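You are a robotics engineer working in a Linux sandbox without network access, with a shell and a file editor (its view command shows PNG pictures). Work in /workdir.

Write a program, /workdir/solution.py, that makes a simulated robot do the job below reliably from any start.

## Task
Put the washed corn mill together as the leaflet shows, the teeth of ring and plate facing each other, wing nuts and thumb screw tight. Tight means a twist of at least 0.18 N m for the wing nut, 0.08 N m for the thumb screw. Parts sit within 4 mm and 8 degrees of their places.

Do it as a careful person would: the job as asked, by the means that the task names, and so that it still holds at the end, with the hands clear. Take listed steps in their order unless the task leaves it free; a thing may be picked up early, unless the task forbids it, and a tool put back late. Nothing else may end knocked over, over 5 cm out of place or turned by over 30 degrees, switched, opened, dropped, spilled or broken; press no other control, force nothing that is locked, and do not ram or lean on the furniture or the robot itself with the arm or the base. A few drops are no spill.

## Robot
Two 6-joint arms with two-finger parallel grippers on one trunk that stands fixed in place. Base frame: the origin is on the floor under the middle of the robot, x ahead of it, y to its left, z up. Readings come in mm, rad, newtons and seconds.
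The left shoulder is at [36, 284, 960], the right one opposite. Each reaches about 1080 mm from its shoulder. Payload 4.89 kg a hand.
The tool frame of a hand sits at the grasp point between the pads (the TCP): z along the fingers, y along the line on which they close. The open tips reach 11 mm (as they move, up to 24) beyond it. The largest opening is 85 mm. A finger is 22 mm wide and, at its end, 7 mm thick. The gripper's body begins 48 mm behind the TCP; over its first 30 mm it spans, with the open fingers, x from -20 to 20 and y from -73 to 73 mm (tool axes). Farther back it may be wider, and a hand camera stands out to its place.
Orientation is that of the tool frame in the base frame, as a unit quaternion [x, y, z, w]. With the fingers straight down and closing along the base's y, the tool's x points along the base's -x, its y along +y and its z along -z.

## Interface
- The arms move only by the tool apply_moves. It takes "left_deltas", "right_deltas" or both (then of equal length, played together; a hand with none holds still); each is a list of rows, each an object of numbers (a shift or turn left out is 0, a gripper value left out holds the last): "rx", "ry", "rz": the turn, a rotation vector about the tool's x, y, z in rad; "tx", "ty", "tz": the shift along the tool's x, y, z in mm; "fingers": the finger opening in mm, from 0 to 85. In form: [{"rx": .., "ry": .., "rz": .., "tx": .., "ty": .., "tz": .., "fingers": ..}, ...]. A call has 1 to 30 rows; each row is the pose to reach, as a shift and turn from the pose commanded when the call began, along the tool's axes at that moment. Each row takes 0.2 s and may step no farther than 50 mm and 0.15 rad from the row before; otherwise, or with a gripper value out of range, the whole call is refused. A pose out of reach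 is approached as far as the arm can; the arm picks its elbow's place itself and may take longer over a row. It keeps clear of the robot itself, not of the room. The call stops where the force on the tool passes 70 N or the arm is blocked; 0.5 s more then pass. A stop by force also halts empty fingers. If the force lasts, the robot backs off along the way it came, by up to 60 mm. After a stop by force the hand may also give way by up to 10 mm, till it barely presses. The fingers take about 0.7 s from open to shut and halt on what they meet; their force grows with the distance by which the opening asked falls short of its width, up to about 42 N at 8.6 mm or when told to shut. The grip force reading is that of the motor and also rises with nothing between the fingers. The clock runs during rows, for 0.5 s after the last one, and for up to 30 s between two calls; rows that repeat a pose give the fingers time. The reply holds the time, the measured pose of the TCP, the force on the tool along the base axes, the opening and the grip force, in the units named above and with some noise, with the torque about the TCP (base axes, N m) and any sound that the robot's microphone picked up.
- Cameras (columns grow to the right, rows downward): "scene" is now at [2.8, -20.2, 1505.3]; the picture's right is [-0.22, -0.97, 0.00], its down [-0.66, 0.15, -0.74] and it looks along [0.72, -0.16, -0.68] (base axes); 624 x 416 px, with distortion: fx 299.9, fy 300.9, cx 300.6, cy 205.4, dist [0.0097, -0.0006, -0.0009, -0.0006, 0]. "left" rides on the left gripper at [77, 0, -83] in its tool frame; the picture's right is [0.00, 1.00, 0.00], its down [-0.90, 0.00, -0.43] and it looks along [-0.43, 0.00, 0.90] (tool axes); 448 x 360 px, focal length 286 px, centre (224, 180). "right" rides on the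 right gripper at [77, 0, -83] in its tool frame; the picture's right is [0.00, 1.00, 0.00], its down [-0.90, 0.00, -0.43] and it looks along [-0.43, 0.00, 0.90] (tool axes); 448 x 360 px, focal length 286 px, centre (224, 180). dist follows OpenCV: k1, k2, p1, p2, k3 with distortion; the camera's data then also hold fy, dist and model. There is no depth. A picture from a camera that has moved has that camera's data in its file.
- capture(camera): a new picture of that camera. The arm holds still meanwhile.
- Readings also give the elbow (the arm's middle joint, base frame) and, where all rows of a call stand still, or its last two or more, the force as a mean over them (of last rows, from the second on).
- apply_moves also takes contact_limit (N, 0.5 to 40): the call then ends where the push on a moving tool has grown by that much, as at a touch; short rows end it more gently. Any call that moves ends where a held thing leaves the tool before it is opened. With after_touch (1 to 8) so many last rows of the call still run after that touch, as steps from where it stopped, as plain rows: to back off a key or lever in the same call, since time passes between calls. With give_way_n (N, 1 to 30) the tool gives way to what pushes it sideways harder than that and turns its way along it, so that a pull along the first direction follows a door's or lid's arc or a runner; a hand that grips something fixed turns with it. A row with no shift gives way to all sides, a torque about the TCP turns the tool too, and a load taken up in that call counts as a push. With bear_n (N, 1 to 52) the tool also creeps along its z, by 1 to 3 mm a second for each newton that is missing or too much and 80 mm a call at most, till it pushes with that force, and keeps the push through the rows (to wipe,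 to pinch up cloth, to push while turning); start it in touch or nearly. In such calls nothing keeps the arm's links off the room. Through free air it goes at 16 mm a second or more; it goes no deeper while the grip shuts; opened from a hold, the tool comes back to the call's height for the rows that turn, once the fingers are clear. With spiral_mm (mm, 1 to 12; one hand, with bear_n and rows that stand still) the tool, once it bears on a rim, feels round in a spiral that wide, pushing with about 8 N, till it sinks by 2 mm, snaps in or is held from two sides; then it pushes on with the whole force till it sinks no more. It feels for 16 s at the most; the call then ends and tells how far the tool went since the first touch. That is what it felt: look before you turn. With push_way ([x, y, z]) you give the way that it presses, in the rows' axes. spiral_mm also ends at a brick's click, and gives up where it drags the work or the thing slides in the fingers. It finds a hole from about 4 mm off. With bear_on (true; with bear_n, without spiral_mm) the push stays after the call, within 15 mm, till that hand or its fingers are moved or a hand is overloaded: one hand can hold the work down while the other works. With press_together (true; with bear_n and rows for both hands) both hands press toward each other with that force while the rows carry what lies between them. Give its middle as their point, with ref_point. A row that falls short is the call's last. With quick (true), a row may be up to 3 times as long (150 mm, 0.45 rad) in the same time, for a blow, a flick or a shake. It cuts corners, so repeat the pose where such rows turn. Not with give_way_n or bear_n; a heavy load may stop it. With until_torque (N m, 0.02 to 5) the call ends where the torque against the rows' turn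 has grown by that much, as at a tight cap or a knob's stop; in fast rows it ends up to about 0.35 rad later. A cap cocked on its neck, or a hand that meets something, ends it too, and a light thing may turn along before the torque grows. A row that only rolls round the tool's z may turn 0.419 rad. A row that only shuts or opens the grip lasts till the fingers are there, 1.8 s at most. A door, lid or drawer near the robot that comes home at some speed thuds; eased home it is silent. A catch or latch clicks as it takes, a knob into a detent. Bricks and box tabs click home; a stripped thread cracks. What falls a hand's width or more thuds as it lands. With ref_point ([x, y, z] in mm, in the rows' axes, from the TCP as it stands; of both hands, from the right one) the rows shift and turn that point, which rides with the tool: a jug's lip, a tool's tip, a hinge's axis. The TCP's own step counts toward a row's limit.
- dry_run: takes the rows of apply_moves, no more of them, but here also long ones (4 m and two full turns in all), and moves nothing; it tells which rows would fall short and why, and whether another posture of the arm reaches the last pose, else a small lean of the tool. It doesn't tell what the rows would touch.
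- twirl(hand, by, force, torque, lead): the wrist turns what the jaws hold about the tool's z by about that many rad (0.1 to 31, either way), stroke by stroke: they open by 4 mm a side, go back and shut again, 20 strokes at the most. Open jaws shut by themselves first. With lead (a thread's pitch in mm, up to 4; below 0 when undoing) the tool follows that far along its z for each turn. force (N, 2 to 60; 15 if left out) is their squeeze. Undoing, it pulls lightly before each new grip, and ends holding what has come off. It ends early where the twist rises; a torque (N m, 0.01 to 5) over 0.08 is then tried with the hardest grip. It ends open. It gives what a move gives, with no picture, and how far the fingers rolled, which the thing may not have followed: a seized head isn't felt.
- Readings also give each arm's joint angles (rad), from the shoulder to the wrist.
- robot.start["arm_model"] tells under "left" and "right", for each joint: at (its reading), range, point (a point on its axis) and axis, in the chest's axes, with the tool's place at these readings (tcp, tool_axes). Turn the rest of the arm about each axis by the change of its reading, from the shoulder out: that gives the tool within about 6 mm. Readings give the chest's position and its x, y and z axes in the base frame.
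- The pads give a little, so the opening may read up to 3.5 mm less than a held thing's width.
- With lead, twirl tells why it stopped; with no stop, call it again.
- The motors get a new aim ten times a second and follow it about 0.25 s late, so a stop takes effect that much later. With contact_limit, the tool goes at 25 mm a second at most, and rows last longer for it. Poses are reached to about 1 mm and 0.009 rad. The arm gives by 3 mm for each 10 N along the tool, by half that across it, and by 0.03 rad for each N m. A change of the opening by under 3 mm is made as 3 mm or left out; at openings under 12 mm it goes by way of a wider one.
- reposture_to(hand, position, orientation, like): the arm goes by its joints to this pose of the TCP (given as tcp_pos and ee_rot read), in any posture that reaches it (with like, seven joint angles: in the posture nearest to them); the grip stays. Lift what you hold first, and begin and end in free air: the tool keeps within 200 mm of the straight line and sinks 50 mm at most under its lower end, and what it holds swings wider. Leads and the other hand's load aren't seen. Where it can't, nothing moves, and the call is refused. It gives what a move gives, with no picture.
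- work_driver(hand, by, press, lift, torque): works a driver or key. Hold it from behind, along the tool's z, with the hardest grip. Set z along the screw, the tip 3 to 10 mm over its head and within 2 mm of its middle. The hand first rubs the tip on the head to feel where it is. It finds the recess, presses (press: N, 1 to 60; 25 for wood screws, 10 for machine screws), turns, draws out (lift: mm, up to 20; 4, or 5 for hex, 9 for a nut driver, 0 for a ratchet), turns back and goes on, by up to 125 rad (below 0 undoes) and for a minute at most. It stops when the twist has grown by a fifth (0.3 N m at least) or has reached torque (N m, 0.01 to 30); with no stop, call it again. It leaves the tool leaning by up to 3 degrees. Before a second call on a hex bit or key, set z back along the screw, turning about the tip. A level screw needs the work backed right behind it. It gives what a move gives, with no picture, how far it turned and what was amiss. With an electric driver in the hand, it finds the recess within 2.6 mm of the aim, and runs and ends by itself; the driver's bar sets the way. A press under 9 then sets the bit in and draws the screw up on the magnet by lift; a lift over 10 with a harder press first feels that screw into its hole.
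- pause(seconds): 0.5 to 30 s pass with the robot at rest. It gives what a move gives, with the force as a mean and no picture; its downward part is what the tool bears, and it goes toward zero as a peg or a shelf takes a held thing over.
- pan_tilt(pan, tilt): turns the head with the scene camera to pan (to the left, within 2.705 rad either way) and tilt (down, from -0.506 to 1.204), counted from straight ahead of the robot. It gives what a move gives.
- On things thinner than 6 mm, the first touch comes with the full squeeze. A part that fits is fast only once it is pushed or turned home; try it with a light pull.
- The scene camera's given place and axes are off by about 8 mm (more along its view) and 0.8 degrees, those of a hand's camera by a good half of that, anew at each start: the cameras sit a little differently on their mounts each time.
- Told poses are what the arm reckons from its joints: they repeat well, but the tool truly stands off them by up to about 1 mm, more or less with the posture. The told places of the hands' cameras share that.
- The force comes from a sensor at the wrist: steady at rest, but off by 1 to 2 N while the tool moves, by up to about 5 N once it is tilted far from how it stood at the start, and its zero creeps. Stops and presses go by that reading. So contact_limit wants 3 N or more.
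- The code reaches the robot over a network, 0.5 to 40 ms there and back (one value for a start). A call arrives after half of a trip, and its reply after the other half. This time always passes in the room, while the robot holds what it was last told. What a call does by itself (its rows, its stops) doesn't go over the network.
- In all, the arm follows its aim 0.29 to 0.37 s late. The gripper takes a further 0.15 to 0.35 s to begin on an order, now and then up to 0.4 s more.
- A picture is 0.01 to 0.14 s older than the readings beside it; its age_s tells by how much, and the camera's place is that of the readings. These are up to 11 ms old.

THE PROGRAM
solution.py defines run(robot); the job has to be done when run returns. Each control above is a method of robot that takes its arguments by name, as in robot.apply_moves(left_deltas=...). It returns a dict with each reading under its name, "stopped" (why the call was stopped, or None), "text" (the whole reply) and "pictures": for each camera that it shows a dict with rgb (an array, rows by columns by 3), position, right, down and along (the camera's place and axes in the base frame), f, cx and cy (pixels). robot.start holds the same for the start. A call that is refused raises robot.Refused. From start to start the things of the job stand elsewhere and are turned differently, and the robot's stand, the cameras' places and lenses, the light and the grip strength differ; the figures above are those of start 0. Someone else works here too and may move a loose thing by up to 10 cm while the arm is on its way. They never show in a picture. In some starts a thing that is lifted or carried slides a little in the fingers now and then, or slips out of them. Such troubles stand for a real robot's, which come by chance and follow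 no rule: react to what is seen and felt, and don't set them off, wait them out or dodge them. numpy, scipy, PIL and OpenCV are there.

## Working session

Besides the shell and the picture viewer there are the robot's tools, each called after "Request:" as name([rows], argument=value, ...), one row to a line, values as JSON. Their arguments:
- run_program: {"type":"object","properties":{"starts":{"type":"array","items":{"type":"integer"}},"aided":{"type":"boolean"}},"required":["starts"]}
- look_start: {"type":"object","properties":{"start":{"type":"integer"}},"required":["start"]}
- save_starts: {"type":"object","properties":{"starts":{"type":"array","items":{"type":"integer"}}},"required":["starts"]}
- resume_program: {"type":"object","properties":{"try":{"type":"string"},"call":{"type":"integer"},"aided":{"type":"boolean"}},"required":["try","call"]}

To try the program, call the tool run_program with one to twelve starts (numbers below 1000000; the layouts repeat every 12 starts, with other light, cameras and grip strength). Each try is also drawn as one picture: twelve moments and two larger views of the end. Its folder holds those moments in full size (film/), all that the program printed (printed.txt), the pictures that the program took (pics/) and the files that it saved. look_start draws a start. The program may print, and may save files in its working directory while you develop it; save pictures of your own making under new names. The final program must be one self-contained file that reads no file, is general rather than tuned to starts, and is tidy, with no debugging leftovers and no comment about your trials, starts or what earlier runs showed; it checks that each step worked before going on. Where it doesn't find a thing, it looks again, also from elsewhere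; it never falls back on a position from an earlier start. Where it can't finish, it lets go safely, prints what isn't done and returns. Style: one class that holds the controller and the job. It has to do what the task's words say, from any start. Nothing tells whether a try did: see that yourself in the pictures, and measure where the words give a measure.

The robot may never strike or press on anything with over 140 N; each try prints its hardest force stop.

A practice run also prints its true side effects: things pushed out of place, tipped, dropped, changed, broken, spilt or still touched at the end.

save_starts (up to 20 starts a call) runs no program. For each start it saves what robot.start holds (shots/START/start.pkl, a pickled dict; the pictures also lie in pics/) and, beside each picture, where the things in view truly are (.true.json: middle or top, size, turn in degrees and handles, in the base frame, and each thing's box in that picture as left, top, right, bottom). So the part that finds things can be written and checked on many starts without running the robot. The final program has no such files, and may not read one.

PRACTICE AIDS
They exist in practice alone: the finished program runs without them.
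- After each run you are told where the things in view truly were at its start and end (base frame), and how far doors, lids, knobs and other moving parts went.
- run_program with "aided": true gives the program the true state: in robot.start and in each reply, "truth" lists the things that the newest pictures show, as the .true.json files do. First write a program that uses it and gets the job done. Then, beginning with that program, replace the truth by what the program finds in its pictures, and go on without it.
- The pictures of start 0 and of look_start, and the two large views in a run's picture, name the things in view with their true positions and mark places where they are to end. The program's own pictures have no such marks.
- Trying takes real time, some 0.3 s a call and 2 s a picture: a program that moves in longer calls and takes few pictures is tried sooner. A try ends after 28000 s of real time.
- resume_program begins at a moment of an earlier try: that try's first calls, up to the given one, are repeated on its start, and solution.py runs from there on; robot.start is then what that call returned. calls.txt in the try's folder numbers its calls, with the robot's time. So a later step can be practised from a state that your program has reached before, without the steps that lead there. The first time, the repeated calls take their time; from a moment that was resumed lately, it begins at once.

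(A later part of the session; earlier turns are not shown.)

```bash
cd /workdir && cat src/c_arm.py src/e_motion.py
```

```text
# ------------------------------------------------------------------------------------------ arms
# Joint vectors hold the six joints that move. The left arm is the mirror image of the right one.

ARM_BASE = np.array([60.0, -420.0, 960.0])
UPPER_ARM, FOREARM, SIDE_STEP, WRIST_LINK, HAND_LENGTH = 425.0, 392.0, 134.0, 100.0, 242.0
JOINT_LOW = np.array([-2.0, -1.5, 0.16, -1.05, -2.85, -2.98])
JOINT_HIGH = np.array([2.0, 1.9, 2.7, 4.66, 2.85, 2.98])
JOINT_WEIGHT = np.array([1.5, 1.5, 1.0, 0.6, 0.6, 0.3])
STRAIGHT_WRIST = 0.22  # with the fifth joint nearer to zero, a tool pose leaves the posture open
FINGERS_DOWN = np.diag([-1.0, 1.0, -1.0])
MIRROR = {"right": np.eye(4), "left": np.diag([1.0, -1.0, 1.0, 1.0])}
CAMERA_MOUNT = frame((-0.4305, 0, 0.9026), (-0.9026, 0, -0.4305), (76.5, 0, -84.0))
OPEN = 85.0
JOINT_LEVER = np.array([700.0, 600.0, 400.0, 280.0, 250.0, 100.0])
FOLDED = np.array([-0.7, -0.5, 2.1, 1.6, 1.57, 0.0])  # out of the head camera's sight
TRUNK = (np.array([(-150, -560, 0), (-150, -90, 0)]), np.array([(190, 560, 830), (90, 90, 1650)]))
TRAVEL_MARGIN = 14.0
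TRAVEL_HEIGHT = TABLE_TOP + 90  # above every loose part, wherever it may have been put


def arm_chain(hand, joints):
    """The tool's pose, and the points that the arm's links run through."""
    swivel, lift, elbow, pitch, yaw, roll = joints
    at_elbow = UPPER_ARM * np.array([np.sin(lift), 0, np.cos(lift)])
    at_wrist = at_elbow + FOREARM * np.array([np.sin(lift + elbow), 0, np.cos(lift + elbow)])
    wrist = spin(1, lift + elbow - pitch)
    axes = wrist @ spin(0, np.pi / 2 - yaw) @ spin(2, -roll) @ FINGERS_DOWN
    last = at_wrist + SIDE_STEP * Y + WRIST_LINK * wrist[:, 0]
    points = [138 * Y, at_elbow + 138 * Y, at_elbow + 7 * Y, at_wrist + 7 * Y,
              at_wrist + SIDE_STEP * Y, last, last + 110 * axes[:, 2]]
    base = MIRROR[hand] @ pose(spin(2, swivel), ARM_BASE)
    return base @ pose(axes, last + HAND_LENGTH * axes[:, 2]) @ MIRROR[hand], apply(base, points)


def joints_for(hand, tool, side=1):
    """The joints for a tool pose, with the wrist bent to one side (1 or -1), or None."""
    tool = MIRROR[hand] @ tool @ MIRROR[hand]
    wrist = tool[:3, 3] - HAND_LENGTH * tool[:3, 2] - ARM_BASE
    out = np.hypot(wrist[0], wrist[1])
    if out < SIDE_STEP + 20:
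        return None
    swivel = np.arctan2(wrist[1], wrist[0]) - np.arcsin(SIDE_STEP / out)
    axes = spin(2, -swivel) @ tool[:3, :3] @ FINGERS_DOWN
    yaw = side * np.arccos(min(1.0, max(-1.0, -axes[1, 2])))
    slope = np.arctan2(side * axes[0, 2], side * axes[2, 2])
    ahead = np.sqrt(out ** 2 - SIDE_STEP ** 2) - WRIST_LINK * np.cos(slope)
    up = wrist[2] + WRIST_LINK * np.sin(slope)
    bend = (ahead ** 2 + up ** 2 - UPPER_ARM ** 2 - FOREARM ** 2) / (2 * UPPER_ARM * FOREARM)
    if abs(bend) > 1 or abs(yaw) < STRAIGHT_WRIST:
        return None
    elbow = np.arccos(bend)
    lift = np.arctan2(ahead, up) - np.arctan2(FOREARM * np.sin(elbow), UPPER_ARM + FOREARM * bend)
    rest = (spin(1, slope) @ spin(0, np.pi / 2 - yaw)).T @ axes
    joints = np.array([swivel, lift, elbow, wrap(lift + elbow - slope - 1.8) + 1.8, yaw,
                       -np.arctan2(rest[1, 0], rest[0, 0])])
    return joints if np.all((joints > JOINT_LOW) & (joints < JOINT_HIGH)) else None


def arm_ball_table():
    """Balls that cover the arm: their middles as blends of the chain's points, and their radii."""
    links = ((0.125, 1, 8, 62), (0.33, 1, 3, 78), (0.06, 1, 16, 42),  # from, to, count, radius
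             (-0.18, 1, 7, 43), (-0.18, 1, 6, 43), (-0.18, 0.95, 6, 43))
    knots = np.eye(7)
    balls = [((1 - share) * knots[link] + share * knots[link + 1], radius)
             for link, (*shares, radius) in enumerate(links) for share in np.linspace(*shares)]
    return np.array([b[0] for b in balls]), np.array([b[1] for b in balls], float)


ARM_BLEND, ARM_RADII = arm_ball_table()
LONG_LINKS = slice(0, 24)  # the balls of the upper arm and forearm, which the hand can fold onto


def arm_points(hand, joints):
    tool, chain = arm_chain(hand, joints)
    return np.vstack([ARM_BLEND @ chain, apply(tool, [-20 * Z])])


FOLDED_ARMS = {hand: arm_points(hand, FOLDED) for hand in HANDS}


def tip_reach(opening):
    """How far the finger tips stand beyond the TCP at an opening."""
    return np.sqrt(57.5 ** 2 - (opening / 2 - 5.6) ** 2) - 33.0


PADS = [0, 7]  # their numbers among the hand's boxes


def hand_boxes(narrow, wide):
    """Boxes (low and high corners, tool frame) round the hand between two openings."""
    inner, outer = narrow / 2, wide / 2
    long, short = tip_reach(max(narrow, 11.0)), tip_reach(wide)
    finger = [((-11, inner, short - 38), (11, outer + 8, long)),
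              ((-8, inner + 6, short - 38), (8, outer + 14, long - 17)),
              ((-19.5, inner + 1, short - 58), (19.5, outer + 20, long - 36)),
              ((-14, inner + 8, short - 60), (14, outer + 31, long - 42)),
              ((-19.5, max(inner - 14, 0), -95), (19.5, outer + 20, long - 53)),
              ((-14, 20, -80), (14, max(outer + 31, 48 + 0.6 * outer), long - 57)),
              ((-14, 20, -95), (14, max(outer + 31, 61 + 0.2 * outer), long - 72))]
    other = [((low[0], -high[1], low[2]), (high[0], -low[1], high[2])) for low, high in finger]
    body = [((-25, -43, -92), (25, 43, -62)), ((-29, -43, -145), (29, 43, -86)),
            ((-39, -30, -145), (39, 30, -86)), ((-53, -18, -121), (-30, 18, -78)),
            ((30, -20, -127), (101, 20, -74))]
    boxes = np.array(finger + other + body, float)
    return boxes[:, 0], boxes[:, 1]


def other(hand):
    return HANDS[hand == "left"]


def effort(start, goal):
    """A measure of the way between two postures; passing the straight wrist counts extra."""
    return np.abs(goal - start) @ JOINT_WEIGHT + 1.5 * (start[4] * goal[4] < 0)


def strain(joints):
    """A cost for postures near the joints' ends, the stretched elbow or the straight wrist."""
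    margins = np.r_[joints - JOINT_LOW, JOINT_HIGH - joints, abs(joints[4]) - STRAIGHT_WRIST]
    return 5 * np.maximum(0.3 - margins, 0).sum()


def legs(start, goal):
    """The postures of a joint move; through the straight wrist only the fifth joint turns."""
    if start[4] * goal[4] > 0:
        return [start, goal]
    before = start + (goal - start) * start[4] / (start[4] - goal[4])
    after = before.copy()
    after[4] = 0.3 * np.sign(goal[4])
    before[4] = -after[4]
    return [start, before, after, goal]


def sweep(hand, start, goal):
    """Tool poses, one for each row, along a straight line in joint space."""
    flips = start[4] * goal[4] < 0
    for count in itertools.count(7 if flips else 1, 2 if flips else 1):
        tools = [arm_chain(hand, joints)[0] for joints in np.linspace(start, goal, count + 1)]
        steps = np.array([six_of(inverse(a) @ b) for a, b in itertools.pairwise(tools)])
        if (norm(steps[:, :3]).max() < 44 and norm(steps[:, 3:]).max() < 0.135
                and np.abs(goal - start).max() / count < 0.2):
            return tools[1:]


def line(start, goal, step, turn_step=0.13):
    """Tool poses, one for each row, along a straight line."""
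    six = six_of(inverse(start) @ goal)
    count = int(max(norm(six[:3]) / step, norm(six[3:]) / turn_step)) + 1
    return [start @ small_move(six * share) for share in np.arange(1, count + 1) / count]


def polyline(waypoints, step):
    return [tool for start, goal in itertools.pairwise(waypoints) for tool in line(start, goal, step)]


def finger_poses(opening):
    """The two fingers in the tool frame; a finger's origin is at the tip of its gripping face."""
    tip = shift((0, opening / 2, tip_reach(opening)))
    return tip, turn(np.pi * Z) @ tip


FINGER = solid([block((-11.4, 11.4), (-0.3, 7), (-38, 0.4), "black"),
                slab(0, (-7.5, 7.5), [(6, -2), (9, -2), (14, -20), (16, -45), (6, -45)], "black"),
                slab(0, (-20, 20), [(1, -39), (18, -36), (60, -62), (60, -90), (-8, -90)], "black")])


# ---------------------------------------------------------------------------------------- grasps

ROOM_TO_OPEN = 10.0  # the fingers come and go this much wider than the part
PATIENCE = 18  # so many steps are spent on one part at the most
AWKWARD = 8.0  # a carry that costs more is done only where nothing easier is found
OVER_THE_WINGS = 18.0  # the lift that takes the finger tips off a nut or screw
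PLAY = 38 * DEG  # how far loose fingers turn before they take the wings along
STROKE = np.pi + PLAY
PECKS = [np.zeros(2)] + sorted(1.2 * np.array(list(itertools.product(range(-4, 5), range(-2, 3)))),
                               key=lambda offset: norm(offset / (1.6, 1)))[:25]
SLIDES = [shift((x, 0, z)) @ turn(tip * Y, 15 * Z) for x, z, tip in
          itertools.product((-6, 0, 6), (-5, 0, 5), (-0.25, 0, 0.25))]


def gap_to(boxes, points):
    """The least distance between the hand's boxes and points in the tool frame."""
    return box_distance(points[:, None], *boxes).min()


def grasps_of(kind):
    """The ways to hold a part: its pose in the tool frame, with what goes with that."""
    grasps = []
    for place in kind.grips:
        square = frame(np.cross(place.across, Y if abs(place.across[1]) < 0.9 else X),
                       place.across, place.at)
        for flip, roll, aside, depth in itertools.product(
                (0,) if kind.round and not place.at[0] else (0, np.pi), np.arange(0, 360, 5) * DEG,
                np.unique(place.play * np.array([-1, -0.6, 0, 0.6, 1])), (2.5, 4.5, 7, 11)):
            tool = (square @ turn(roll * Y) @ turn(flip * Z)
                    @ shift((aside, 0, depth - tip_reach(place.width))))
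            grasps.append(SimpleNamespace(held=inverse(tool), tool=tool, grip=place, sound=None,
                                          cost=place.cost + (aside / 8) ** 2 + 10 / depth))
    return grasps


def is_sound(kind, grasp):
    """Whether only the pads touch the part in a grasp."""
    if grasp.sound is None:
        width = grasp.grip.width
        gaps = box_distance(apply(grasp.held, kind.coarse)[:, None],
                            *hand_boxes(width, width + ROOM_TO_OPEN)).min(axis=0)
        grasp.sound = bool(gaps[PADS].min() > -0.7 and np.delete(gaps, PADS).min() > 1.5)
    return grasp.sound


def distrust(kind, failed):
    """Makes the grasps dearer that are like one that has failed."""
    for grasp in kind.grasps:
        if grasp.grip is failed.grip and grasp.tool[:3, 2] @ failed.tool[:3, 2] > np.cos(12 * DEG):
            grasp.cost += 0.4


def lies_low(kind, where):
    """Whether a part lies so flat that the finger tips have to go right down to the table."""
    return kind.name in ("wing nut", "thumb screw") and abs(where[2, 1]) > 0.7


def alike(kind, where, any_turn=False):
    """The poses that are as good as a given one."""
    if kind.round and abs(where[2, 2]) < 0.999:
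        where = frame(where[:3, 2], Z, where[:3, 3])
    angles = np.arange(24) * 15 * DEG if kind.round or any_turn else [0]
    twins = kind.twins[:1] if any_turn else kind.twins
    return [where @ twin @ turn(angle * Z) for twin in twins for angle in angles]


def tipping(kind, where, up):
    """The angle by which a part has to be tipped for one of its directions to point up."""
    ups = [twin[:3, :3].T @ where[2, :3] for twin in kind.twins]
    if kind.round:
        return min(abs(angle_between(up, Z) - angle_between(now, Z)) for now in ups)
    return min(angle_between(up, now) for now in ups)


def nearest_alike(part, goal, where):
    """Of the poses that are as good as the goal, the one that is least turned from a given one."""
    goal = max((goal @ twin for twin in part.kind.twins), key=lambda option: option[:3, 2] @ where[:3, 2])
    if part.kind.round or part.thread:
        return pose((turn(swing(where[:3, 2], goal[:3, 2])) @ where)[:3, :3], goal[:3, 3])
    return goal


def site_for(kind, poses, out, most_lean=100 * DEG):
    """A place where a part is taken or put, in one of several poses, and the shift that frees it.

    For each hand, grasp, wrist side and pose, `costs` holds a lower bound of the visit's cost.
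    """
    if kind.grasps is None:
        kind.grasps = grasps_of(kind)
    tools = np.array(poses) @ np.array([grasp.tool for grasp in kind.grasps])[:, None]
    lean = np.arccos(np.clip(-tools[..., 2, 2], -1, 1))
    corners = {place.width: corners_of(*hand_boxes(place.width, place.width + ROOM_TO_OPEN))
               for place in kind.grips}
    lowest = np.array([(row[:, 2, :3] @ corners[grasp.grip.width].T).min(axis=1) + row[:, 2, 3]
                       for grasp, row in zip(kind.grasps, tools)])
    cost = np.where((lowest > TABLE_TOP - 1) & (lean < most_lean), 1.5 * lean ** 2, np.inf)
    costs = np.tile(np.stack([cost, cost + 0.7], axis=1), (2, 1, 1, 1))
    return SimpleNamespace(kind=kind, poses=poses, tools=tools, out=out, costs=costs, checks={},
                           visits={}, clearances={})


class Setback(Exception):
    """A step did not come out as it should."""


class MillAssembler:
    """Moves the arms, finds the parts and puts them together."""

    def __init__(self, robot):
        self.robot = robot
        self.state = dict(robot.start)
        self.random = np.random.default_rng(0)
        self.aim = {hand: self.tool(hand) for hand in HANDS}
        self.told_mount = {hand: inverse(self.tool(hand))
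                           @ make_view(robot.start["pictures"][hand]).pose for hand in HANDS}
        self.mount = dict(self.told_mount)
        self.hands = []
        self.parts = leaflet_steps()
        self.doubted = []
        self.hold = None
        self.bench = None
        self.room = None
        self.cloud = None

    # ------------------------------------------------------------------------------- readings

    def tool(self, hand):
        return pose(Rotation.from_quat(self.state[hand + "_ee_rot"]).as_matrix(),
                    self.state[hand + "_tcp_pos"])

    def joints(self, hand):
        return np.delete(self.state[hand + "_joint angles"], 2)

    def side(self, hand):
        return 1 if self.joints(hand)[4] > 0 else -1

    def opening(self, hand):
        return float(np.clip(self.state[hand + "_gripper_width"], 0, OPEN + 0.5))

    def force(self, hand):
        return np.array(self.state[hand + "_contact_force"], float)

    def torque(self, hand):
        return np.array(self.state[hand + "_ft_torque"], float)

    # ------------------------------------------------------------------------------ clearance

    def room_distance(self, points):
        frames, low, high = self.room
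        frames = frames @ inverse(self.bench)
        local = points @ frames[:, :3, :3].transpose(0, 2, 1) + frames[:, None, :3, 3]
        return box_distance(local, low[:, None], high[:, None]).min(axis=0)

    def arm_is_clear(self, hand, tool, chain, margin=20.0):
        balls = ARM_BLEND @ chain
        ends = apply(tool, [(0, 0, 0), (0, 45, -55), (0, -45, -55), (77, 0, -95)])
        if np.any(norm(balls[LONG_LINKS, None] - ends) < ARM_RADII[LONG_LINKS, None] + 60):
            return False
        others = (FOLDED_ARMS[other(hand)] if self.bench is not None
                  else arm_points(other(hand), self.joints(other(hand))))
        if norm(np.vstack([balls, ends])[:, None] - others).min() < 190:
            return False
        if box_distance(np.vstack([balls[11:], ends])[:, None], *TRUNK).min() < 90:
            return False
        if self.bench is None:
            return True
        return bool(np.all(self.room_distance(balls) > ARM_RADII + 20)
                    and np.all(self.cloud.query(balls, distance_upper_bound=100)[0] > ARM_RADII + margin))

    def points_clearance(self, points, enough):
        return min(enough, self.room_distance(points).min(),
                   self.cloud.query(points, distance_upper_bound=enough)[0].min())

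    def hand_clearance(self, tool, boxes, enough):
        """The hand's distance from the room and the things, up to what is enough."""
        low, high = boxes
        least = min(enough, self.room_distance(apply(tool, corners_of(low, high))).min())
        middles, radii = apply(tool, (low + high) / 2), norm(high - low) / 2 + enough
        near = self.cloud.query(middles, distance_upper_bound=radii.max())[0] < radii
        for box in np.nonzero(near)[0]:
            if least < 0:
                break
            points = self.cloud.data[self.cloud.query_ball_point(middles[box], radii[box])]
            points = (points - tool[:3, 3]) @ tool[:3, :3]
            least = min(least, box_distance(points, low[box], high[box]).min())
        return least

    def may_travel(self, hand, joints, opening, load=None, margin=TRAVEL_MARGIN):
        """Whether a posture lies in free air. The load is given as points in the tool frame."""
        tool, chain = arm_chain(hand, joints)
        if not self.arm_is_clear(hand, tool, chain):
            return False
        if self.bench is None:
            return True
        boxes = hand_boxes(opening, opening)
        if apply(tool, corners_of(*boxes))[:, 2].min() < TRAVEL_HEIGHT + margin - TRAVEL_MARGIN:
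            return False
        if load is not None:
            points = apply(tool, load)
            if (points[:, 2].min() < TRAVEL_HEIGHT + margin - TRAVEL_MARGIN
                    or self.points_clearance(points, margin) < margin):
                return False
        return self.hand_clearance(tool, boxes, margin) >= margin

    # ---------------------------------------------------------------------------------- moves

    def send(self, hand, tools, fingers=None, **options):
        """Plays tool poses as rows. Tells whether the hand got to the last one."""
        for first in range(0, len(tools), 30):
            rows = [dict(zip(("tx", "ty", "tz", "rx", "ry", "rz"),
                             six_of(inverse(self.aim[hand]) @ tool).round(5).tolist()))
                    for tool in tools[first:first + 30]]
            if fingers is not None:
                rows[0]["fingers"] = float(np.clip(fingers, 0, OPEN))
            self.state = self.robot.apply_moves(**{hand + "_deltas": rows}, **options)
            if self.state["stopped"] or "out of reach" in self.state["text"]:
                self.aim[hand] = self.aim_after_stop(hand, tools[first:first + 30])
                return False
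            self.aim[hand] = tools[first + len(rows) - 1]
        if apart(self.aim[hand], self.tool(hand)) > 8:
            self.aim[hand] = self.tool(hand)
            return False
        return True

    def aim_after_stop(self, hand, tools):
        """After a touch the commanded pose lies on the rows' line, else it is the measured one."""
        tool = self.tool(hand)
        if "on the row's line" not in self.state["text"]:
            return tool
        aim = min(polyline([self.aim[hand]] + tools, 0.2), key=lambda there: apart(there, tool))
        return aim if apart(aim, tool) < 8 else tool

    def follow(self, hand, waypoints, step=20.0, **options):
        """Moves the tool in straight lines."""
        return self.send(hand, polyline([self.aim[hand]] + waypoints, step), **options)

    def set_fingers(self, hand, opening):
        self.send(hand, [self.aim[hand]], fingers=opening)

    def load(self, hand):
        """Points of the part that a hand holds, in its tool frame."""
        if self.hold is None or self.hold.hand != hand:
            return None
        return apply(self.hold.held, self.hold.part.kind.coarse)

    def leg_is_clear(self, hand, start, goal):
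        opening, load = self.opening(hand), self.load(hand)
        for a, b in itertools.pairwise(legs(start, goal)):
            count = int(np.abs(b - a) @ JOINT_LEVER / 25) + 2
            for share in self.random.permutation(np.linspace(0, 1, count)[1:]):
                if not self.may_travel(hand, a + share * (b - a), opening, load):
                    return False
        return True

    def route(self, hand, start, goal):
        """Postures from start to goal with clear legs between them, grown from both ends."""
        if self.leg_is_clear(hand, start, goal):
            return [start, goal]
        trees = [[start]], [[goal]]
        for attempt in range(500):
            grown, facing = trees[attempt % 2], trees[1 - attempt % 2]
            path = grown[self.random.integers(len(grown))]
            via = path[-1] + self.random.normal(size=6) * (0.1 + attempt / 400) / JOINT_WEIGHT ** 0.5
            via[1:3] += (FOLDED[1:3] - via[1:3]) * self.random.uniform(0, 0.5)
            via = np.clip(via, JOINT_LOW, JOINT_HIGH)
            if abs(via[4]) < 0.3 or not self.leg_is_clear(hand, path[-1], via):
                continue
            grown.append(path + [via])
            nearest = min(facing, key=lambda p: effort(p[-1], via))
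            if self.leg_is_clear(hand, nearest[-1], via):
                whole = grown[-1] + nearest[::-1]
                return self.shortened(hand, whole[::-1] if attempt % 2 else whole)
        return None

    def shortened(self, hand, path):
        for skip in range(len(path) - 1, 1, -1):
            if self.leg_is_clear(hand, path[0], path[skip]):
                return path[:1] + self.shortened(hand, path[skip:])
        return path if len(path) < 3 else path[:1] + self.shortened(hand, path[1:])

    def travel(self, hand, goal):
        """Takes the arm to a posture through free air. Tells whether it got there."""
        for _ in range(3):
            path = self.route(hand, self.joints(hand), goal)
            if path is None:
                print("  no route", self.joints(hand), goal, [self.may_travel(hand, j, self.opening(hand), self.load(hand)) for j in (self.joints(hand), goal)])  #DBG
                return False
            tools = [tool for leg in itertools.pairwise(path) for a, b in itertools.pairwise(legs(*leg))
                     for tool in sweep(hand, a, b)]
            if self.send(hand, line(self.aim[hand], tools[0], 48, 0.145) + tools[1:] + tools[-1:]):
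                self.aim[hand] = tools[-1] @ small_move(0.5 * six_of(inverse(tools[-1]) @ self.tool(hand)))
                return True
            if self.state["stopped"]:
                return False
        return False
```

```bash
cd /workdir && cat src/d_vision.py
```

```text
# ---------------------------------------------------------------------------------------- vision

LIKE_ENOUGH, SHOWN_ENOUGH, STILL_THERE = 0.17, 0.25, 0.37


def make_view(data):
    """A picture without distortion, with its camera."""
    matrix = np.array([[data["f"], 0, data["cx"] - 0.5],
                       [0, data.get("fy", data["f"]), data["cy"] - 0.5], [0, 0, 1]])
    rgb = np.asarray(data["rgb"], np.float32)
    if data.get("dist") is not None:
        rgb = cv2.undistort(rgb, matrix, np.asarray(data["dist"], float))
    axes = Rotation.from_matrix(np.c_[data["right"], data["down"], data["along"]]).as_matrix()
    return SimpleNamespace(image=cv2.GaussianBlur(rgb, (0, 0), 0.6), matrix=matrix,
                           pose=pose(axes, data["position"]), hand=None, known=None)


def pixels_of(view, seen):
    """The pixels of points that are given in the camera's frame."""
    seen = seen @ view.matrix.T
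    return seen[..., :2] / np.maximum(seen[..., 2:], 1.0)


def project(view, points):
    return pixels_of(view, (points - view.pose[:3, 3]) @ view.pose[:3, :3])


def in_picture(view, pixels, border=3):
    size = np.array(view.image.shape[1::-1])
    return np.all((pixels > border) & (pixels < size - 1 - border), axis=-1)


def sample(image, pixels):
    """An image's values at an array (rows by columns by 2) of pixels."""
    return cv2.remap(image, pixels.astype(np.float32), None, cv2.INTER_LINEAR,
                     borderMode=cv2.BORDER_REPLICATE)


def behind_fingers(view, seen):
    """Which points, given in a hand camera's frame, its own fingers hide."""
    points, eye = apply(view.mount, seen), view.mount[:3, 3]
    hidden = np.zeros(len(seen), bool)
    for finger in finger_poses(view.opening):
        local = inverse(finger)
        hidden |= hidden_by(FINGER, apply(local, eye), apply(local, points))
    return hidden


def outline(view, shape, seen_at, blockers=(), most=400):
    """The visible edges of a solid at a pose in the camera's frame: points, tangents, lengths."""
    eye = inverse(seen_at)[:3, 3]
    facing = np.einsum("ijk,ik->ij", shape.normals, eye - shape.points) > 0
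    index = np.nonzero((facing[:, 0] != facing[:, 1]) | (shape.sharp & facing[:, 0]) | shape.rim)[0]
    index = index[in_picture(view, pixels_of(view, apply(seen_at, shape.points[index])))]
    stride = len(index) // (2 * most) + 1
    index = index[::stride]
    index = index[~hidden_by(shape, eye, shape.points[index])]
    seen = apply(seen_at, shape.points[index])
    hidden = behind_fingers(view, seen) if view.hand else seen[:, 2] < 0
    for blocker, where in blockers:
        local = inverse(where) @ view.pose
        hidden |= hidden_by(blocker, local[:3, 3], apply(local, seen))
    index, seen = index[~hidden], seen[~hidden]
    pixels = pixels_of(view, seen)
    along = pixels_of(view, seen + shape.tangents[index] @ seen_at[:3, :3].T) - pixels
    return SimpleNamespace(points=shape.points[index], pixels=pixels,
                           normals=unit(along)[:, ::-1] * (1, -1),
                           lengths=norm(along) * shape.lengths[index] * stride)


def edges_across(view, marks, reach):
    """For each outline point: the offsets of the picture's edges across it, and their strengths."""
    offsets = np.arange(-np.ceil(reach) - 2, np.ceil(reach) + 3)
    profile = sample(view.image, marks.pixels[:, None] + offsets[:, None] * marks.normals[:, None])
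    change, colour = profile[:, 2:] - profile[:, :-2], profile[:, 2:] + profile[:, :-2] + 40
    brighter = np.einsum("ijk,ijk->ij", change, unit(colour))
    slope = np.sqrt(np.maximum(9 * norm(change) ** 2 - 8 * brighter ** 2, 1e-6))
    before, peak, after = slope[:, :-2], slope[:, 1:-1], slope[:, 2:]
    is_peak = (peak >= before) & (peak > after)
    between = 0.5 * (before - after) / np.where(is_peak, before - 2 * peak + after, -np.inf)
    contrast = (2 * peak / norm(colour[:, 1:-1])) ** 2
    return offsets[2:-2] + between, is_peak * contrast / (contrast + 0.16 ** 2)


def edge_support(view, marks, spread=0.8):
    """For each outline point: how well the picture shows an edge there, from 0 to 1."""
    if not len(marks.points):
        return np.zeros(0)
    offsets, strengths = edges_across(view, marks, 2.5 * spread)
    return (strengths * np.exp(-0.5 * (offsets / spread) ** 2)).max(axis=1)


def note_known(view, items):
    """Notes in a view the outlines of solids that are known to be there."""
    marks = [outline(view, shape, inverse(view.pose) @ where, items[:n] + items[n + 1:], most=2000)
             for n, (shape, where) in enumerate(items)]
    pixels = np.vstack([m.pixels for m in marks])
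    if len(pixels) >= 6:
        view.known = cKDTree(pixels), np.vstack([m.normals for m in marks])


def telling_lengths(view, marks):
    """The lengths of outline points; zero where a known solid has an edge there anyway."""
    if view.known is None or not len(marks.points):
        return marks.lengths
    tree, normals = view.known
    distance, index = tree.query(marks.pixels, k=6)
    across = np.einsum("ijk,ik->ij", tree.data[index] - marks.pixels[:, None], marks.normals)
    parallel = np.abs(np.einsum("ijk,ik->ij", normals[index], marks.normals)) > 0.9
    return marks.lengths * ~np.any((distance < 4) & (np.abs(across) < 1.3) & parallel, axis=1)


def tally(shape, where, views, blockers=()):
    """The length of a solid's outline that pictures show as edges, and its whole length."""
    shown = whole = 0.0
    for view in views:
        marks = outline(view, shape, inverse(view.pose) @ where, blockers)
        lengths = telling_lengths(view, marks)
        shown, whole = shown + edge_support(view, marks) @ lengths, whole + lengths.sum()
    return shown, whole


def support(shape, where, views, blockers=(), expected=0.0):
    """The share of a solid's outline, or of an expected length, that pictures show as edges."""
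    shown, whole = tally(shape, where, views, blockers)
    return shown / (max(whole, expected) + 10)


def fit_edges(sightings, doubt, spreads, start=0.0):
    """Adjusts parameters until outlines lie on the pictures' edges.

    A sighting is a view, a solid, a function from the parameters to the solid's pose in the
    camera's frame, and the things that may hide it. The parameters are zero, give or take
    their doubt. The search narrows through the spreads (pixels).
    """
    doubt = np.asarray(doubt, float)
    scaled = start / doubt
    for spread in spreads:
        rows = []
        for view, shape, place, blockers in sightings:
            marks = outline(view, shape, place(scaled * doubt), blockers)
            if len(marks.points) < 5:
                continue
            nudged = [pixels_of(view, apply(place((scaled + nudge) * doubt), marks.points))
                      for nudge in 1e-3 * np.eye(len(doubt))]
            slopes = np.einsum("pij,ij->ip", nudged - marks.pixels, marks.normals) / 1e-3
            rows.append((slopes, marks.lengths, *edges_across(view, marks, 2.5 * spread + 1)))
        if not rows:
            break
        slopes, lengths, offsets, strengths = map(np.concatenate, zip(*rows))
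        step = np.zeros(len(doubt))
        for _ in range(8):
            misses = offsets - (slopes @ step)[:, None]
            odds = strengths ** 2 * np.exp(-0.5 * (misses / spread) ** 2)
            odds *= (lengths / (odds.sum(axis=1) + 0.1) / (8 * spread ** 2))[:, None]
            step = np.linalg.solve(slopes.T * odds.sum(axis=1) @ slopes + np.eye(len(doubt)),
                                   slopes.T @ (odds * offsets).sum(axis=1) - scaled)
        scaled += step
    return scaled * doubt


def grid_of(*ranges):
    return np.stack(np.meshgrid(*ranges, indexing="ij"), axis=-1)


def find_bench(view, cell=6.0):
    """Matches the pattern of the pale boards on the table. Gives its likeness and the bench."""
    floor = grid_of(np.arange(0, 1700, cell), np.arange(-1400, 1400, cell), [TABLE_TOP + 8])[:, :, 0]
    pixels = project(view, floor)
    red, green, blue = np.log(sample(view.image, pixels) + 8).transpose(2, 0, 1)
    pine = np.minimum(green - blue, 0.6) + green - red + 0.15 * green
    pine = np.clip(pine - cv2.GaussianBlur(pine, (0, 0), 40 / cell), -0.1, 0.1) / 0.1
    pine *= in_picture(view, pixels)
    steps = np.arange(-70, 71) * cell
    around, best = grid_of(steps, steps), (-1, None)
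    low, high = np.transpose(FLOORS, (2, 0, 1))[:, :, :2]
    for yaw in np.arange(-80, 81, 2) * DEG:
        local = around @ spin(2, yaw)[:2, :2]
        beyond = box_distance(local[:, :, None], low, high).min(axis=2)
        pattern = (np.abs(beyond) < 24) * -np.sign(beyond).astype(np.float32)
        likeness = cv2.matchTemplate(pine, pattern, cv2.TM_CCORR) / np.abs(pattern).sum()
        row, column = np.unravel_index(likeness.argmax(), likeness.shape)
        if likeness.max() > best[0]:
            best = likeness.max(), pose(spin(2, yaw), floor[row + 70, column + 70] - 8 * Z)
    return best


def find_leaflet(views, bench):
    """The pose of the mill's leaflet in the bench frame: where its frame is white against dark."""
    along, up = np.linspace(-195, 195, 14), np.linspace(15, 280, 8)
    rim = np.array([(0, y, z) for y in along for z in (0, 297)]
                   + [(0, y, z) for y in (-210, 210) for z in up])
    inward = 7 * (np.sign(np.clip(rim, (0, -200, 10), (0, 200, 290)) - rim))
    feet = grid_of(np.arange(80, 380, 6), np.arange(-420, -100, 6), [0]).reshape(-1, 1, 3)
    whites, best = [np.log(view.image.min(axis=2) + 8) for view in views], (-np.inf, None)
    for yaw in np.arange(-34, 35, 2) * DEG:
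        leaning = turn(yaw * Z) @ turn(LEAFLET_LEAN * Y)
        edges = [apply(bench, feet + apply(leaning, edge)) for edge in (rim + inward, rim - inward)]
        contrast = 0.0
        for view, white in zip(views, whites):
            inside, outside = (project(view, edge) for edge in edges)
            step = np.clip(sample(white, inside) - sample(white, outside), -0.3, 0.3)
            contrast = contrast + (step * in_picture(view, inside)).mean(axis=1)
        if contrast.max() > best[0]:
            best = contrast.max(), shift(feet[contrast.argmax(), 0]) @ leaning
    return best[1]


def cover(view, corner_sets, grow=0):
    """The mask of the pixels that convex bodies, given by their corners, take up."""
    mask = np.zeros(view.image.shape[:2], np.uint8)
    for corners in corner_sets:
        seen = apply(inverse(view.pose), corners)
        if seen[:, 2].max() > 20:
            pixels = np.clip(pixels_of(view, np.maximum(seen, (-np.inf, -np.inf, 20))), -9e3, 9e3)
            cv2.fillConvexPoly(mask, cv2.convexHull(pixels.round().astype(np.int32)), 1)
    return cv2.dilate(mask, np.ones((2 * grow + 1,) * 2, np.uint8)) > 0


def bodies(shape, where):
    return [apply(where, piece.corners) for piece in shape.pieces]


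def read_paints(view, bench, room):
    """Notes in a view where loose parts can show, and how much each pixel looks like a paint."""
    tiles = grid_of(np.arange(-276, 200, 100), np.arange(-532, 400, 100), [0]).reshape(-1, 1, 3)
    hiding = [apply(inverse(local), corners_of(low[None], high[None]))
              for local, low, high in list(zip(*room))[2:6]]
    hiding += [p.corners for p in MILL.pieces + STANDS.pieces if p.middle[2] > 25 or p.paint != "pine"]
    fingers = [c for finger in finger_poses(view.opening) for c in bodies(FINGER, view.tool @ finger)]
    view.free = cover(view, apply(bench, tiles + BOX_CORNERS * (100, 100, 0)))
    view.free &= ~cover(view, [apply(bench, corners) for corners in hiding] + fingers, 2)
    red, green, blue = np.log(view.image + 6).transpose(2, 0, 1)
    ruddy, golden = red - green, green - blue
    wood = view.free & (red - blue > 0.15) & (green > 3.7) & (ruddy < 0.5)
    wood_ruddy, wood_golden, wood_light = (
        [np.median(channel[wood]) for channel in (ruddy, golden, green)] if wood.sum() > 2000
        else (0.25, 0.3, 4.7))
    yellow = golden - ruddy - min(wood_golden - wood_ruddy, 0.17)
    grey = (0.55 * (wood_ruddy + wood_golden) - ruddy - golden) / 0.1
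    glint = np.minimum((0.4 * wood_ruddy - ruddy) / 0.04, (yellow - 0.1) / 0.06)
    paints = {"steel": np.minimum(grey, (golden + 0.25) / 0.1),
              "iron": np.maximum(grey, np.minimum((wood_light - 0.7 - green) / 0.2, grey + 2.5)),
              "nylon": np.minimum(grey, (green - wood_light + 0.1) / 0.2),
              "brass": np.maximum((yellow - 0.33) / 0.1, glint),
              "red": np.minimum((ruddy - wood_ruddy - 0.14) / 0.08, (-yellow - 0.05) / 0.06),
              "blue": (-0.2 - golden) / 0.15}
    view.paints = {paint: np.clip(0.5 + 0.5 * value, 0, 1).astype(np.float32)
                   for paint, value in paints.items()}


def evidence(view, kind):
    """Per pixel: 1 where it has one of a part's paints, -1 where not, 0 where that can't be told."""
    painted = np.max([view.paints[paint] for paint in kind.paints], axis=0)
    return (2 * painted - 1) * view.free


def likely_spots(kind, views, bench, count):
    """The places in the work area where most of a part's main paint shows."""
    (near, right), (far, left) = WORK_AREA
    floor = apply(bench, grid_of(np.arange(near, far, 3), np.arange(right, left, 3),
                                 [min(kind.shape.radius, 50) * 0.4])[:, :, 0])
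    total, weights = 0.0, 0.2
    for view in views:
        pixels = project(view, floor)
        weight = sample(view.free.astype(np.float32), pixels) * in_picture(view, pixels)
        weight *= unit(view.pose[:3, 3] - floor)[..., 2] ** 4
        total, weights = total + weight * sample(view.paints[kind.paint], pixels), weights + weight
    heat, spots = cv2.GaussianBlur(total / weights, (0, 0), kind.shape.radius / 9), []
    while len(spots) < count and heat.max() > 0.06:
        spots.append(floor[np.unravel_index(heat.argmax(), heat.shape)])
        heat[norm(floor - spots[-1]) < min(1.3 * kind.shape.radius, 55)] = 0
    return spots


def best_views(views, spot, radius, count=3):
    """Near, steep and unhindered views of a spot that differ in their direction."""
    around = spot + grid_of(*[np.linspace(-0.7, 0.7, 5) * radius] * 2, [0])[:, :, 0]
    if not views:
        return []
    sights, worth = unit([view.pose[:3, 3] - spot for view in views]), []
    for view, sight in zip(views, sights):
        pixels = project(view, around)
        shown = np.mean(sample(view.free.astype(np.float32), pixels) * in_picture(view, pixels))
        worth.append(shown ** 2 * sight[2] / norm(view.pose[:3, 3] - spot) ** 2 * (shown > 0.35))
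    worth, chosen = np.array(worth), []
    while len(chosen) < count and worth.max() > 0:
        chosen.append(views[worth.argmax()])
        worth *= np.minimum(norm(sights - sights[worth.argmax()]), 0.5)
    return chosen


def floor_under(bench, points):
    """The height of the table or board under each point."""
    low, high = np.transpose(FLOORS, (2, 0, 1))
    over = box_distance(apply(inverse(bench), points)[..., None, :2], low[:, :2], high[:, :2]) < 0
    return bench[2, 3] + (over * high[:, 2]).max(axis=-1)


def set_on_floor(kind, where, bench):
    points = apply(where, kind.points)
    return shift((floor_under(bench, points) - points[:, 2]).max() * Z) @ where


def resting(kind, up, yaw, spot, bench):
    """A part's pose as it lies at a spot with one of its directions pointing up."""
    where = shift(spot) @ turn(yaw * Z) @ turn(swing(up, Z)) @ shift(-kind.shape.middle)
    return set_on_floor(kind, where, bench)


def difference(kind, a, b):
    """How far a part's rim moves from one pose to another, turns that don't show left aside."""
    middle = kind.shape.middle
    axes = slice(2, 3) if kind.round else slice(0, 3)
    turned = min(norm(((a @ twin)[:3, axes] - b[:3, axes]).T).max() for twin in kind.twins)
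    return norm(apply(a, middle) - apply(b, middle)) + turned * kind.shape.radius


def guesses(kind, spot, views, bench, count):
    """Resting poses near a spot whose silhouettes best cover the part's paints."""
    cell, half = kind.cell, int(1.3 * kind.shape.radius / kind.cell)
    steps = np.arange(-half - half // 2, half + half // 2 + 1) * cell
    floor = spot + grid_of(steps, steps, [0])[:, :, 0]
    patches = []
    for view in views:
        pixels = project(view, floor)
        soft = cv2.GaussianBlur(evidence(view, kind), (0, 0), 0.4 * cell)
        patches.append((sample(soft, pixels) + 0.4) * in_picture(view, pixels))
    found = []
    for up in kind.rests:
        yaws = 1 if kind.round and abs(up[2]) > 0.99 else 60 if kind.shape.radius > 65 else 24
        for yaw in np.arange(yaws) * 2 * np.pi / yaws:
            where, covered = resting(kind, up, yaw, spot, bench), 0.0
            for view, patch in zip(views, patches):
                eye = view.pose[:3, 3]
                rays = apply(where, kind.points) - eye
                cells = (eye - spot + rays * (spot[2] - eye[2]) / rays[:, 2:])[:, :2] / cell
                silhouette = np.zeros((2 * half + 1,) * 2, np.float32)
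                silhouette[tuple(np.clip(cells + half + 0.5, 0, 2 * half).astype(int).T)] = 1
                covered = covered + cv2.matchTemplate(patch, silhouette, cv2.TM_CCORR)
            row, column = np.unravel_index(covered.argmax(), covered.shape)
            found.append((covered.max(), up, yaw, floor[row + half, column + half]))
    chosen = []
    for covered, *lie in sorted(found, key=lambda item: -item[0]):
        where = resting(kind, *lie, bench)
        if covered <= 0 or len(chosen) == count:
            break
        if all(difference(kind, where, known) > 0.33 * kind.shape.radius for known in chosen):
            chosen.append(where)
    return chosen


def fit_pose(shape, where, views, doubt, spreads, blockers=(), pivot=None):
    """Adjusts a solid's pose to pictures. The doubt is along and about the pivot's axes."""
    pivot = shift(apply(where, shape.middle)) if pivot is None else pivot
    rest = inverse(pivot) @ where

    def place(x, view):
        return inverse(view.pose) @ pivot @ small_move(x) @ rest

    sightings = [(view, shape, partial(place, view=view), blockers) for view in views]
    return pivot @ small_move(fit_edges(sightings, doubt, spreads)) @ rest


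def stripes(kind, where, view):
    """How plainly the face of ring or plate that is turned to a camera shows teeth, 0 to 1."""
    front = apply(inverse(where), view.pose[:3, 3])[2] > 0
    angles = np.arange(192) * 2 * np.pi / 192
    circle = np.c_[24.5 * np.cos(angles), 24.5 * np.sin(angles), np.full(192, 6.6 * front)]
    light = np.log(sample(view.image, project(view, apply(where, circle))[None])[0, :, 1] + 20)
    waves = np.abs((np.diff(light, append=light[0]) * np.exp(24j * angles)).reshape(6, -1).mean(axis=1))
    return float(np.clip(np.median(waves) / 0.03 - 0.3, 0, 1))


def likeness(kind, where, views, blockers=()):
    """How well a part at a pose explains pictures, by edges, paint and teeth."""
    middle = apply(where, kind.shape.middle)
    shared, total, teeth = 0.0, 1.0, []
    for view in views:
        scale = view.matrix[0, 0] / norm(view.pose[:3, 3] - middle)
        own = np.zeros(view.free.shape, np.uint8)
        pixels = project(view, apply(where, skin(kind.shape)))
        own[tuple(pixels[in_picture(view, pixels)].round().astype(int).T[::-1])] = 1
        own = cv2.morphologyEx(own, cv2.MORPH_CLOSE, np.ones((5, 5), np.uint8))
        around = cv2.dilate(own, np.ones((2 * int(10 * scale) + 1,) * 2, np.uint8)) * view.free > 0
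        painted, own = (evidence(view, kind)[around] + 1) / 2, own[around] > 0
        shared, total = shared + 2 * painted[own].sum(), total + own.sum() + painted.sum()
        facing = unit(view.pose[:3, 3] - middle) @ where[:3, 2] * kind.teeth
        if abs(facing) > 0.4:
            teeth.append(abs(stripes(kind, where, view) - (facing < 0)))
    return (support(kind.shape, where, views, blockers) * shared / total
            * (0.5 + 0.5 * np.mean(teeth) if teeth else 1))


def recognise(kind, spot, views, bench, blockers, count=4, hunches=()):
    """The likeness and the pose of a part that is supposed to lie at a spot."""
    views, best = best_views(views, spot, kind.shape.radius), (0.0, None)
    for where in list(hunches) + guesses(kind, spot, views, bench, count) if views else ():
        lean = min(0.15, 4 / kind.shape.radius)
        spreads = (3, 2, 1.2, 0.8) if kind.shape.radius < 25 else (5, 3, 2, 1.2, 0.8)
        where = fit_pose(kind.shape, where, views, (4, 4, 2, lean, lean, 0.2), spreads, blockers)
        best = max(best, (likeness(kind, where, views, blockers), where), key=by_score)
    return best
```

```bash
cd /workdir && cat src/f_looking.py
```

```text
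    # -------------------------------------------------------------------------------- looking

    def picture(self, hand):
        data = self.robot.capture(camera=hand)["pictures"][hand]
        view = make_view(data)
        view.hand, view.opening = hand, self.opening(hand)
        view.tool = view.pose @ inverse(self.told_mount[hand])
        view.mount = self.mount[hand]
        view.pose = view.tool @ view.mount
        return view

    def viewpoint(self, hand, target, toward, distance, slack, size):
        """A clear posture in which the hand's camera sees a point from about a direction. Farther
        from the point than the size, nothing stands in the line of sight."""
        here, found = self.joints(hand), []
        for attempt in range(400):
            stray = self.random.normal(size=3) * slack * attempt / 800
            line_of_sight = -unit(toward + stray)
            camera = frame(line_of_sight, unit(self.random.normal(size=3)),
                           target - distance * line_of_sight) @ turn(-0.1 * X)
            between = target - np.arange(size + 20, distance, 10)[:, None] * line_of_sight
            if np.any(self.cloud.query(between, distance_upper_bound=16)[0] < 16):
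                continue
            for side in (1, -1):
                joints = joints_for(hand, camera @ inverse(CAMERA_MOUNT), side)
                if joints is not None:
                    cost = effort(here, joints) + 8 * angle_between(toward, -line_of_sight)
                    found.append((cost, joints))
        for _, joints in sorted(found, key=lambda item: item[0])[:150]:
            if self.may_travel(hand, joints, OPEN, margin=TRAVEL_MARGIN + 5):
                return joints
        return None

    def look(self, hand, target, toward, distance, slack=0.35, size=999.0):
        """A picture of a point from about a direction, or None if the hand cannot get there."""
        joints = self.viewpoint(hand, target, toward, distance, slack, size)
        if joints is None:
            return None
        self.take_turn(hand)
        if not self.travel(hand, joints):
            return None
        if self.opening(hand) < OPEN - 5:
            self.set_fingers(hand, OPEN)
        return self.picture(hand)

    def nearest_hands(self, point, hands):
        return sorted(hands, key=lambda hand: norm(apply(MIRROR[hand], ARM_BASE) - point))

    def take_turn(self, hand):
        """Folds the other arm away so that this one has the table to itself."""
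        if effort(self.joints(other(hand)), FOLDED) > 0.2 and not self.travel(other(hand), FOLDED):
            raise Setback(f"the {other(hand)} arm cannot get out of the way")

    def placed(self, *without):
        """The solids on the bench with their poses."""
        return [(MILL, self.bench), (STANDS, self.bench)] + [
            (part.kind.shape, part.pose) for part in self.parts
            if part.pose is not None and all(part is not gone for gone in without)]

    def map_obstacles(self, *without):
        self.cloud = cKDTree(np.vstack([apply(where, skin(shape))
                                        for shape, where in self.placed(*without)]))

    def find_mill(self):
        """Finds the bench with the head camera and confirms it with a hand camera."""
        for hand in HANDS:
            self.travel(hand, FOLDED)
            self.set_fingers(hand, OPEN)
        pan = self.state["head pan, tilt"][0]
        for glance in (0, 0.5, -0.5, 1.0, -1.0):
            self.state = self.robot.pan_tilt(pan=pan + glance, tilt=0.7)
            scene = make_view(self.robot.capture(camera="scene")["pictures"]["scene"])
            score, self.bench = find_bench(scene)
            if score < 0.25:
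                continue
            self.room = room_boxes(find_leaflet([scene], self.bench))
            self.map_obstacles()
            target = apply(self.bench, (-110, 0, 0))
            hand = self.nearest_hands(target, HANDS)[0]
            view = self.look(hand, target, self.bench[:3, :3] @ direction(2.6, 0.3), 430)
            if view is not None:
                score, self.bench = find_bench(view)
                if score > 0.25:
                    self.map_obstacles()
                    return view
            self.travel(hand, FOLDED)
        raise Setback("the mill is nowhere to be seen")

    def calibrate(self, views, spreads):
        """Fits the bench and the mounts of the hand cameras to pictures of the mill."""
        def mount(x, hand):
            return self.told_mount[hand] @ small_move(x[6 + 6 * HANDS.index(hand):][:6])

        def place(x, view):
            return inverse(view.tool @ mount(x, view.hand)) @ level @ small_move(x[:6])

        level = pose(spin(2, turn_of(self.bench)[2]), (*self.bench[:2, 3], TABLE_TOP))
        start = np.concatenate([six_of(inverse(level) @ self.bench)] + [
            six_of(inverse(self.told_mount[hand]) @ self.mount[hand]) for hand in HANDS])
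        sightings = [(view, shape, partial(place, view=view), ())
                     for view in views for shape in (MILL, STANDS)]
        x = fit_edges(sightings, [10, 10, 1, 1e-4, 1e-4, 0.02] + [3, 3, 6, 0.01, 0.01, 0.01] * 2,
                      spreads, start)
        self.bench = level @ small_move(x[:6])
        self.mount = {hand: mount(x, hand) for hand in HANDS}
        for view in views:
            view.mount = self.mount[view.hand]
            view.pose = view.tool @ view.mount

    def study_mill(self, hand, views):
        """Looks at the mill from all round to calibrate a hand's camera; adds to the views."""
        target, side = apply(self.bench, (0, -20, 120)), 1 if hand == "left" else -1
        for azimuth, lean in ((30, 15), (65, 55), (5, 62), (-50, 50)):
            toward = self.bench[:3, :3] @ direction(np.pi - side * azimuth * DEG, lean * DEG)
            view = self.look(hand, target, toward, 250)
            if view is not None:
                views.append(view)
        own = [view for view in views if view.hand == hand]
        if len(own) >= 3:
            self.calibrate(views, (8, 6, 4, 3, 2, 1.5, 1, 0.7, 0.7))
            self.map_obstacles()
            print(hand, np.array([support(MILL, self.bench, [v]) for v in own]), six_of(self.bench), six_of(inverse(self.told_mount[hand]) @ self.mount[hand]) * [1, 1, 1, 57, 57, 57])  #DBG
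            if support(MILL, self.bench, own) > 0.3:
                self.hands.append(hand)

    def scan(self, targets, toward=Z):
        """Pictures from above of points of the bench, each by the nearest hand."""
        views = []
        for hand in sorted(self.hands, key=lambda hand: -effort(self.joints(hand), FOLDED)):
            views += [self.look(hand, target, toward, 310, slack=0.6)
                      for target in apply(self.bench, targets)
                      if self.nearest_hands(target, self.hands)[0] == hand]
        return [view for view in views if view is not None]

    def get_bearings(self):
        views = [self.find_mill()]
        for hand in self.nearest_hands(self.bench[:3, 3], HANDS):
            self.study_mill(hand, views)
        if not self.hands:
            raise Setback("no hand camera shows the mill clearly")
        self.room = room_boxes(find_leaflet(views, self.bench))
        self.find_in(views + self.scan(SCAN_POINTS))

    def sort_out(self, views, without=None):
        """Prepares views for a search by masking what is known."""
        for view in views:
            read_paints(view, self.bench, self.room)
            view.free &= ~cover(view, [body for item in self.placed(without)[2:]
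                                       for body in bodies(*item)], 2)

    def find_in(self, views):
        """Looks in pictures for all parts whose place is not known."""
        self.sort_out(views)
        missing = [part for part in self.parts if part.pose is None]
        for part in sorted(missing, key=lambda part: SEARCH_ORDER.index(part.kind.name)):
            kind, found = part.kind, [(0.0, None)]
            if kind.name in STANDS_HOLD:
                where = self.bench @ STANDS_HOLD[kind.name]
                found = [recognise(kind, apply(where, kind.shape.middle), views, self.bench,
                                   self.placed()[:2], 0, [where])]
            if found[0][0] < LIKE_ENOUGH:
                count = {"brass": 5, "steel": 4}.get(kind.paint, 3)
                found += [recognise(kind, spot, views, self.bench, self.placed()[:1])
                          for spot in likely_spots(kind, views, self.bench, count)]
            for score, where in sorted(found, key=by_score, reverse=True):
                if score > LIKE_ENOUGH and self.better_match(part, score, where, views) is None:
                    part.pose = where
                    for view in views:
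                        view.free &= ~cover(view, bodies(kind.shape, where), 2)
                    break
            print("found", kind.name, np.array([f[0] for f in found]), err(self, kind, part.pose))  #DBG

    def lookalikes(self, part):
        """The other small, loose parts with a part's paint."""
        return [rival for rival in self.parts if rival is not part and not rival.fitted
                and rival.kind.paint == part.kind.paint and rival.kind.shape.radius < 40]

    def better_match(self, part, score, where, views):
        """A part of another kind that is more like the thing that was taken for this one."""
        spot = apply(where, part.kind.shape.middle)
        rivals = {rival.kind.name: rival for rival in self.lookalikes(part) if rival.kind is not part.kind}
        for rival in rivals.values():
            if recognise(rival.kind, spot, views, self.bench, self.placed()[:1])[0] > score:
                print("  rather", rival.kind.name, "than", part.kind.name, round(score, 2))  #DBG
                return rival
        return None

    def search(self, part, near):
        """Scans the bench for a part, outward from a point, then again from other sides."""
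        near = apply(inverse(self.bench), near) * (1, 1, 0)
        targets = [near] + sorted(SCAN_POINTS, key=lambda point: norm(point - near))
        for toward in (Z, direction(2.0, 0.6), direction(-2.0, 0.6)):
            for first in range(0, len(targets), 2):
                self.find_in(self.scan(targets[first:first + 2], self.bench[:3, :3] @ toward))
                if part.pose is not None:
                    return
        raise Setback(f"the {part.kind.name} is nowhere to be seen")

    def close_views(self, part):
        """Two near pictures of a part from different sides."""
        kind, middle = part.kind, apply(part.pose, part.kind.shape.middle)
        upright = abs(part.pose[2, 2]) > 0.9
        axis = self.bench[:3, 0] if upright else part.pose[:3, 2]
        azimuth = np.arctan2(axis[1], axis[0]) + np.pi / 2 * (upright or not kind.teeth)
        views, lean = [], 0.7 if kind.teeth else 0.5
        for round_, lean in [(0, lean), (180, lean)] + [(round_, 1.05) for round_ in (90, 0, 45, 180, 270)]:
            toward = direction(azimuth + round_ * DEG, lean)
            for hand in self.nearest_hands(middle, self.hands):
                view = self.look(hand, middle, toward, 235, slack=1.2, size=kind.shape.radius)
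                if view is not None:
                    views.append(view)
                    break
            if len(views) == 2:
                break
        return views

    def neighbours(self, part, point, reach=90):
        return [(shape, where) for shape, where in self.placed(part)
                if norm(apply(where, shape.middle) - point) < shape.radius + reach]

    def examine(self, part):
        """Measures a loose part's pose from close by, and searches for it if it is gone."""
        kind = part.kind
        for _ in range(4):
            if part.pose is None:
                self.search(part, self.bench[:3, 3] if part.last_seen is None else part.last_seen)
            spot = part.last_seen = apply(part.pose, kind.shape.middle)
            self.map_obstacles()
            views = self.close_views(part)
            self.sort_out(views, part)
            hunches = [part.pose, turn(np.pi * Z, spot) @ part.pose]
            score, where = recognise(kind, spot, views, self.bench, self.neighbours(part, spot), 3, hunches)
            print("examined", kind.name, len(views), round(score, 2), err(self, kind, where))  #DBG
            [show(view, [(kind.shape, where)]) for view in views if where is not None]  #DBG
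            part.pose = where if score > LIKE_ENOUGH else None
            if part.pose is not None and self.better_match(part, score, where, views):
                for mistaken in [part] + self.lookalikes(part):
                    mistaken.pose = None
            if part.pose is None:
                self.find_in(views)
            elif norm(apply(where, kind.shape.middle) - spot) < 25:
                grounded = set_on_floor(kind, where, self.bench)
                part.pose = grounded if grounded[2, 3] > where[2, 3] - 2 else where
                return
        raise Setback(f"the {kind.name} cannot be made out")

    def inspect(self, part):
        """Measures a part that is near its seat, and notes whether it sits there."""
        shape, (seat, out) = part.kind.shape, self.seat_of(part)
        self.map_obstacles()
        views, found = self.close_views(part), []
        if not views:
            raise Setback(f"no camera gets a look at the {part.kind.name}")
        blockers = self.neighbours(part, part.pose[:3, 3])
        for view in views:
            view.pose = inverse(self.drift(view, [(shape, part.pose)])) @ view.pose
        usual = support(MILL, self.bench, views, self.placed()[1:])
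        for view in views:
            note_known(view, blockers)
        seated = nearest_alike(part, seat, part.pose)
        starts = [part.pose] + [shift(along * out) @ seated for along in (0, 4, 8)]
        if part.kind.name == "ring":
            starts += [shift(along * out - RING_DROP * Z) @ seated for along in (8, 13, 19, 25)]
        expected = tally(shape, part.pose, views, blockers)[1]
        for start, angle in itertools.product(starts, np.arange(6 if part.thread else 1) * 30 * DEG):
            where = fit_pose(shape, start @ turn(angle * Z), views, [2] * 3 + [1.5 / shape.radius] * 3,
                             (3, 2, 1.2, 0.8), blockers)
            sunk = max(-(where - seat)[:3, 3] @ out - 1.5, 0)
            found.append((support(shape, where, views, blockers, 0.8 * expected)
                          - 0.04 * bool(found) - 0.1 * sunk, where))
        shown, where = max(found, key=by_score)
        print("  inspect", len(views), round(found[0][0], 2), round(shown, 2), "mill", round(usual, 2), (where - seat)[:3, 3] @ self.bench[:3, :3], turn_of(where @ inverse(nearest_alike(part, seat, where))) / DEG, err(self, part.kind, where))  #DBG
        for view in views:  #DBG
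            show(view, [(shape, where)], blockers)  #DBG
        off = (where - seat)[:3, 3]
        tilt = norm(turn_of(where @ inverse(nearest_alike(part, seat, where))))
        there = shown > 0.6 * usual
        part.pose, part.last_seen = where if there else None, seat[:3, 3]
        part.fitted = (there and norm(off - (off @ out) * out) < 3.5 and tilt < 8 * DEG
                       and off @ out < (3 if part.tight else part.guided - 1))
```

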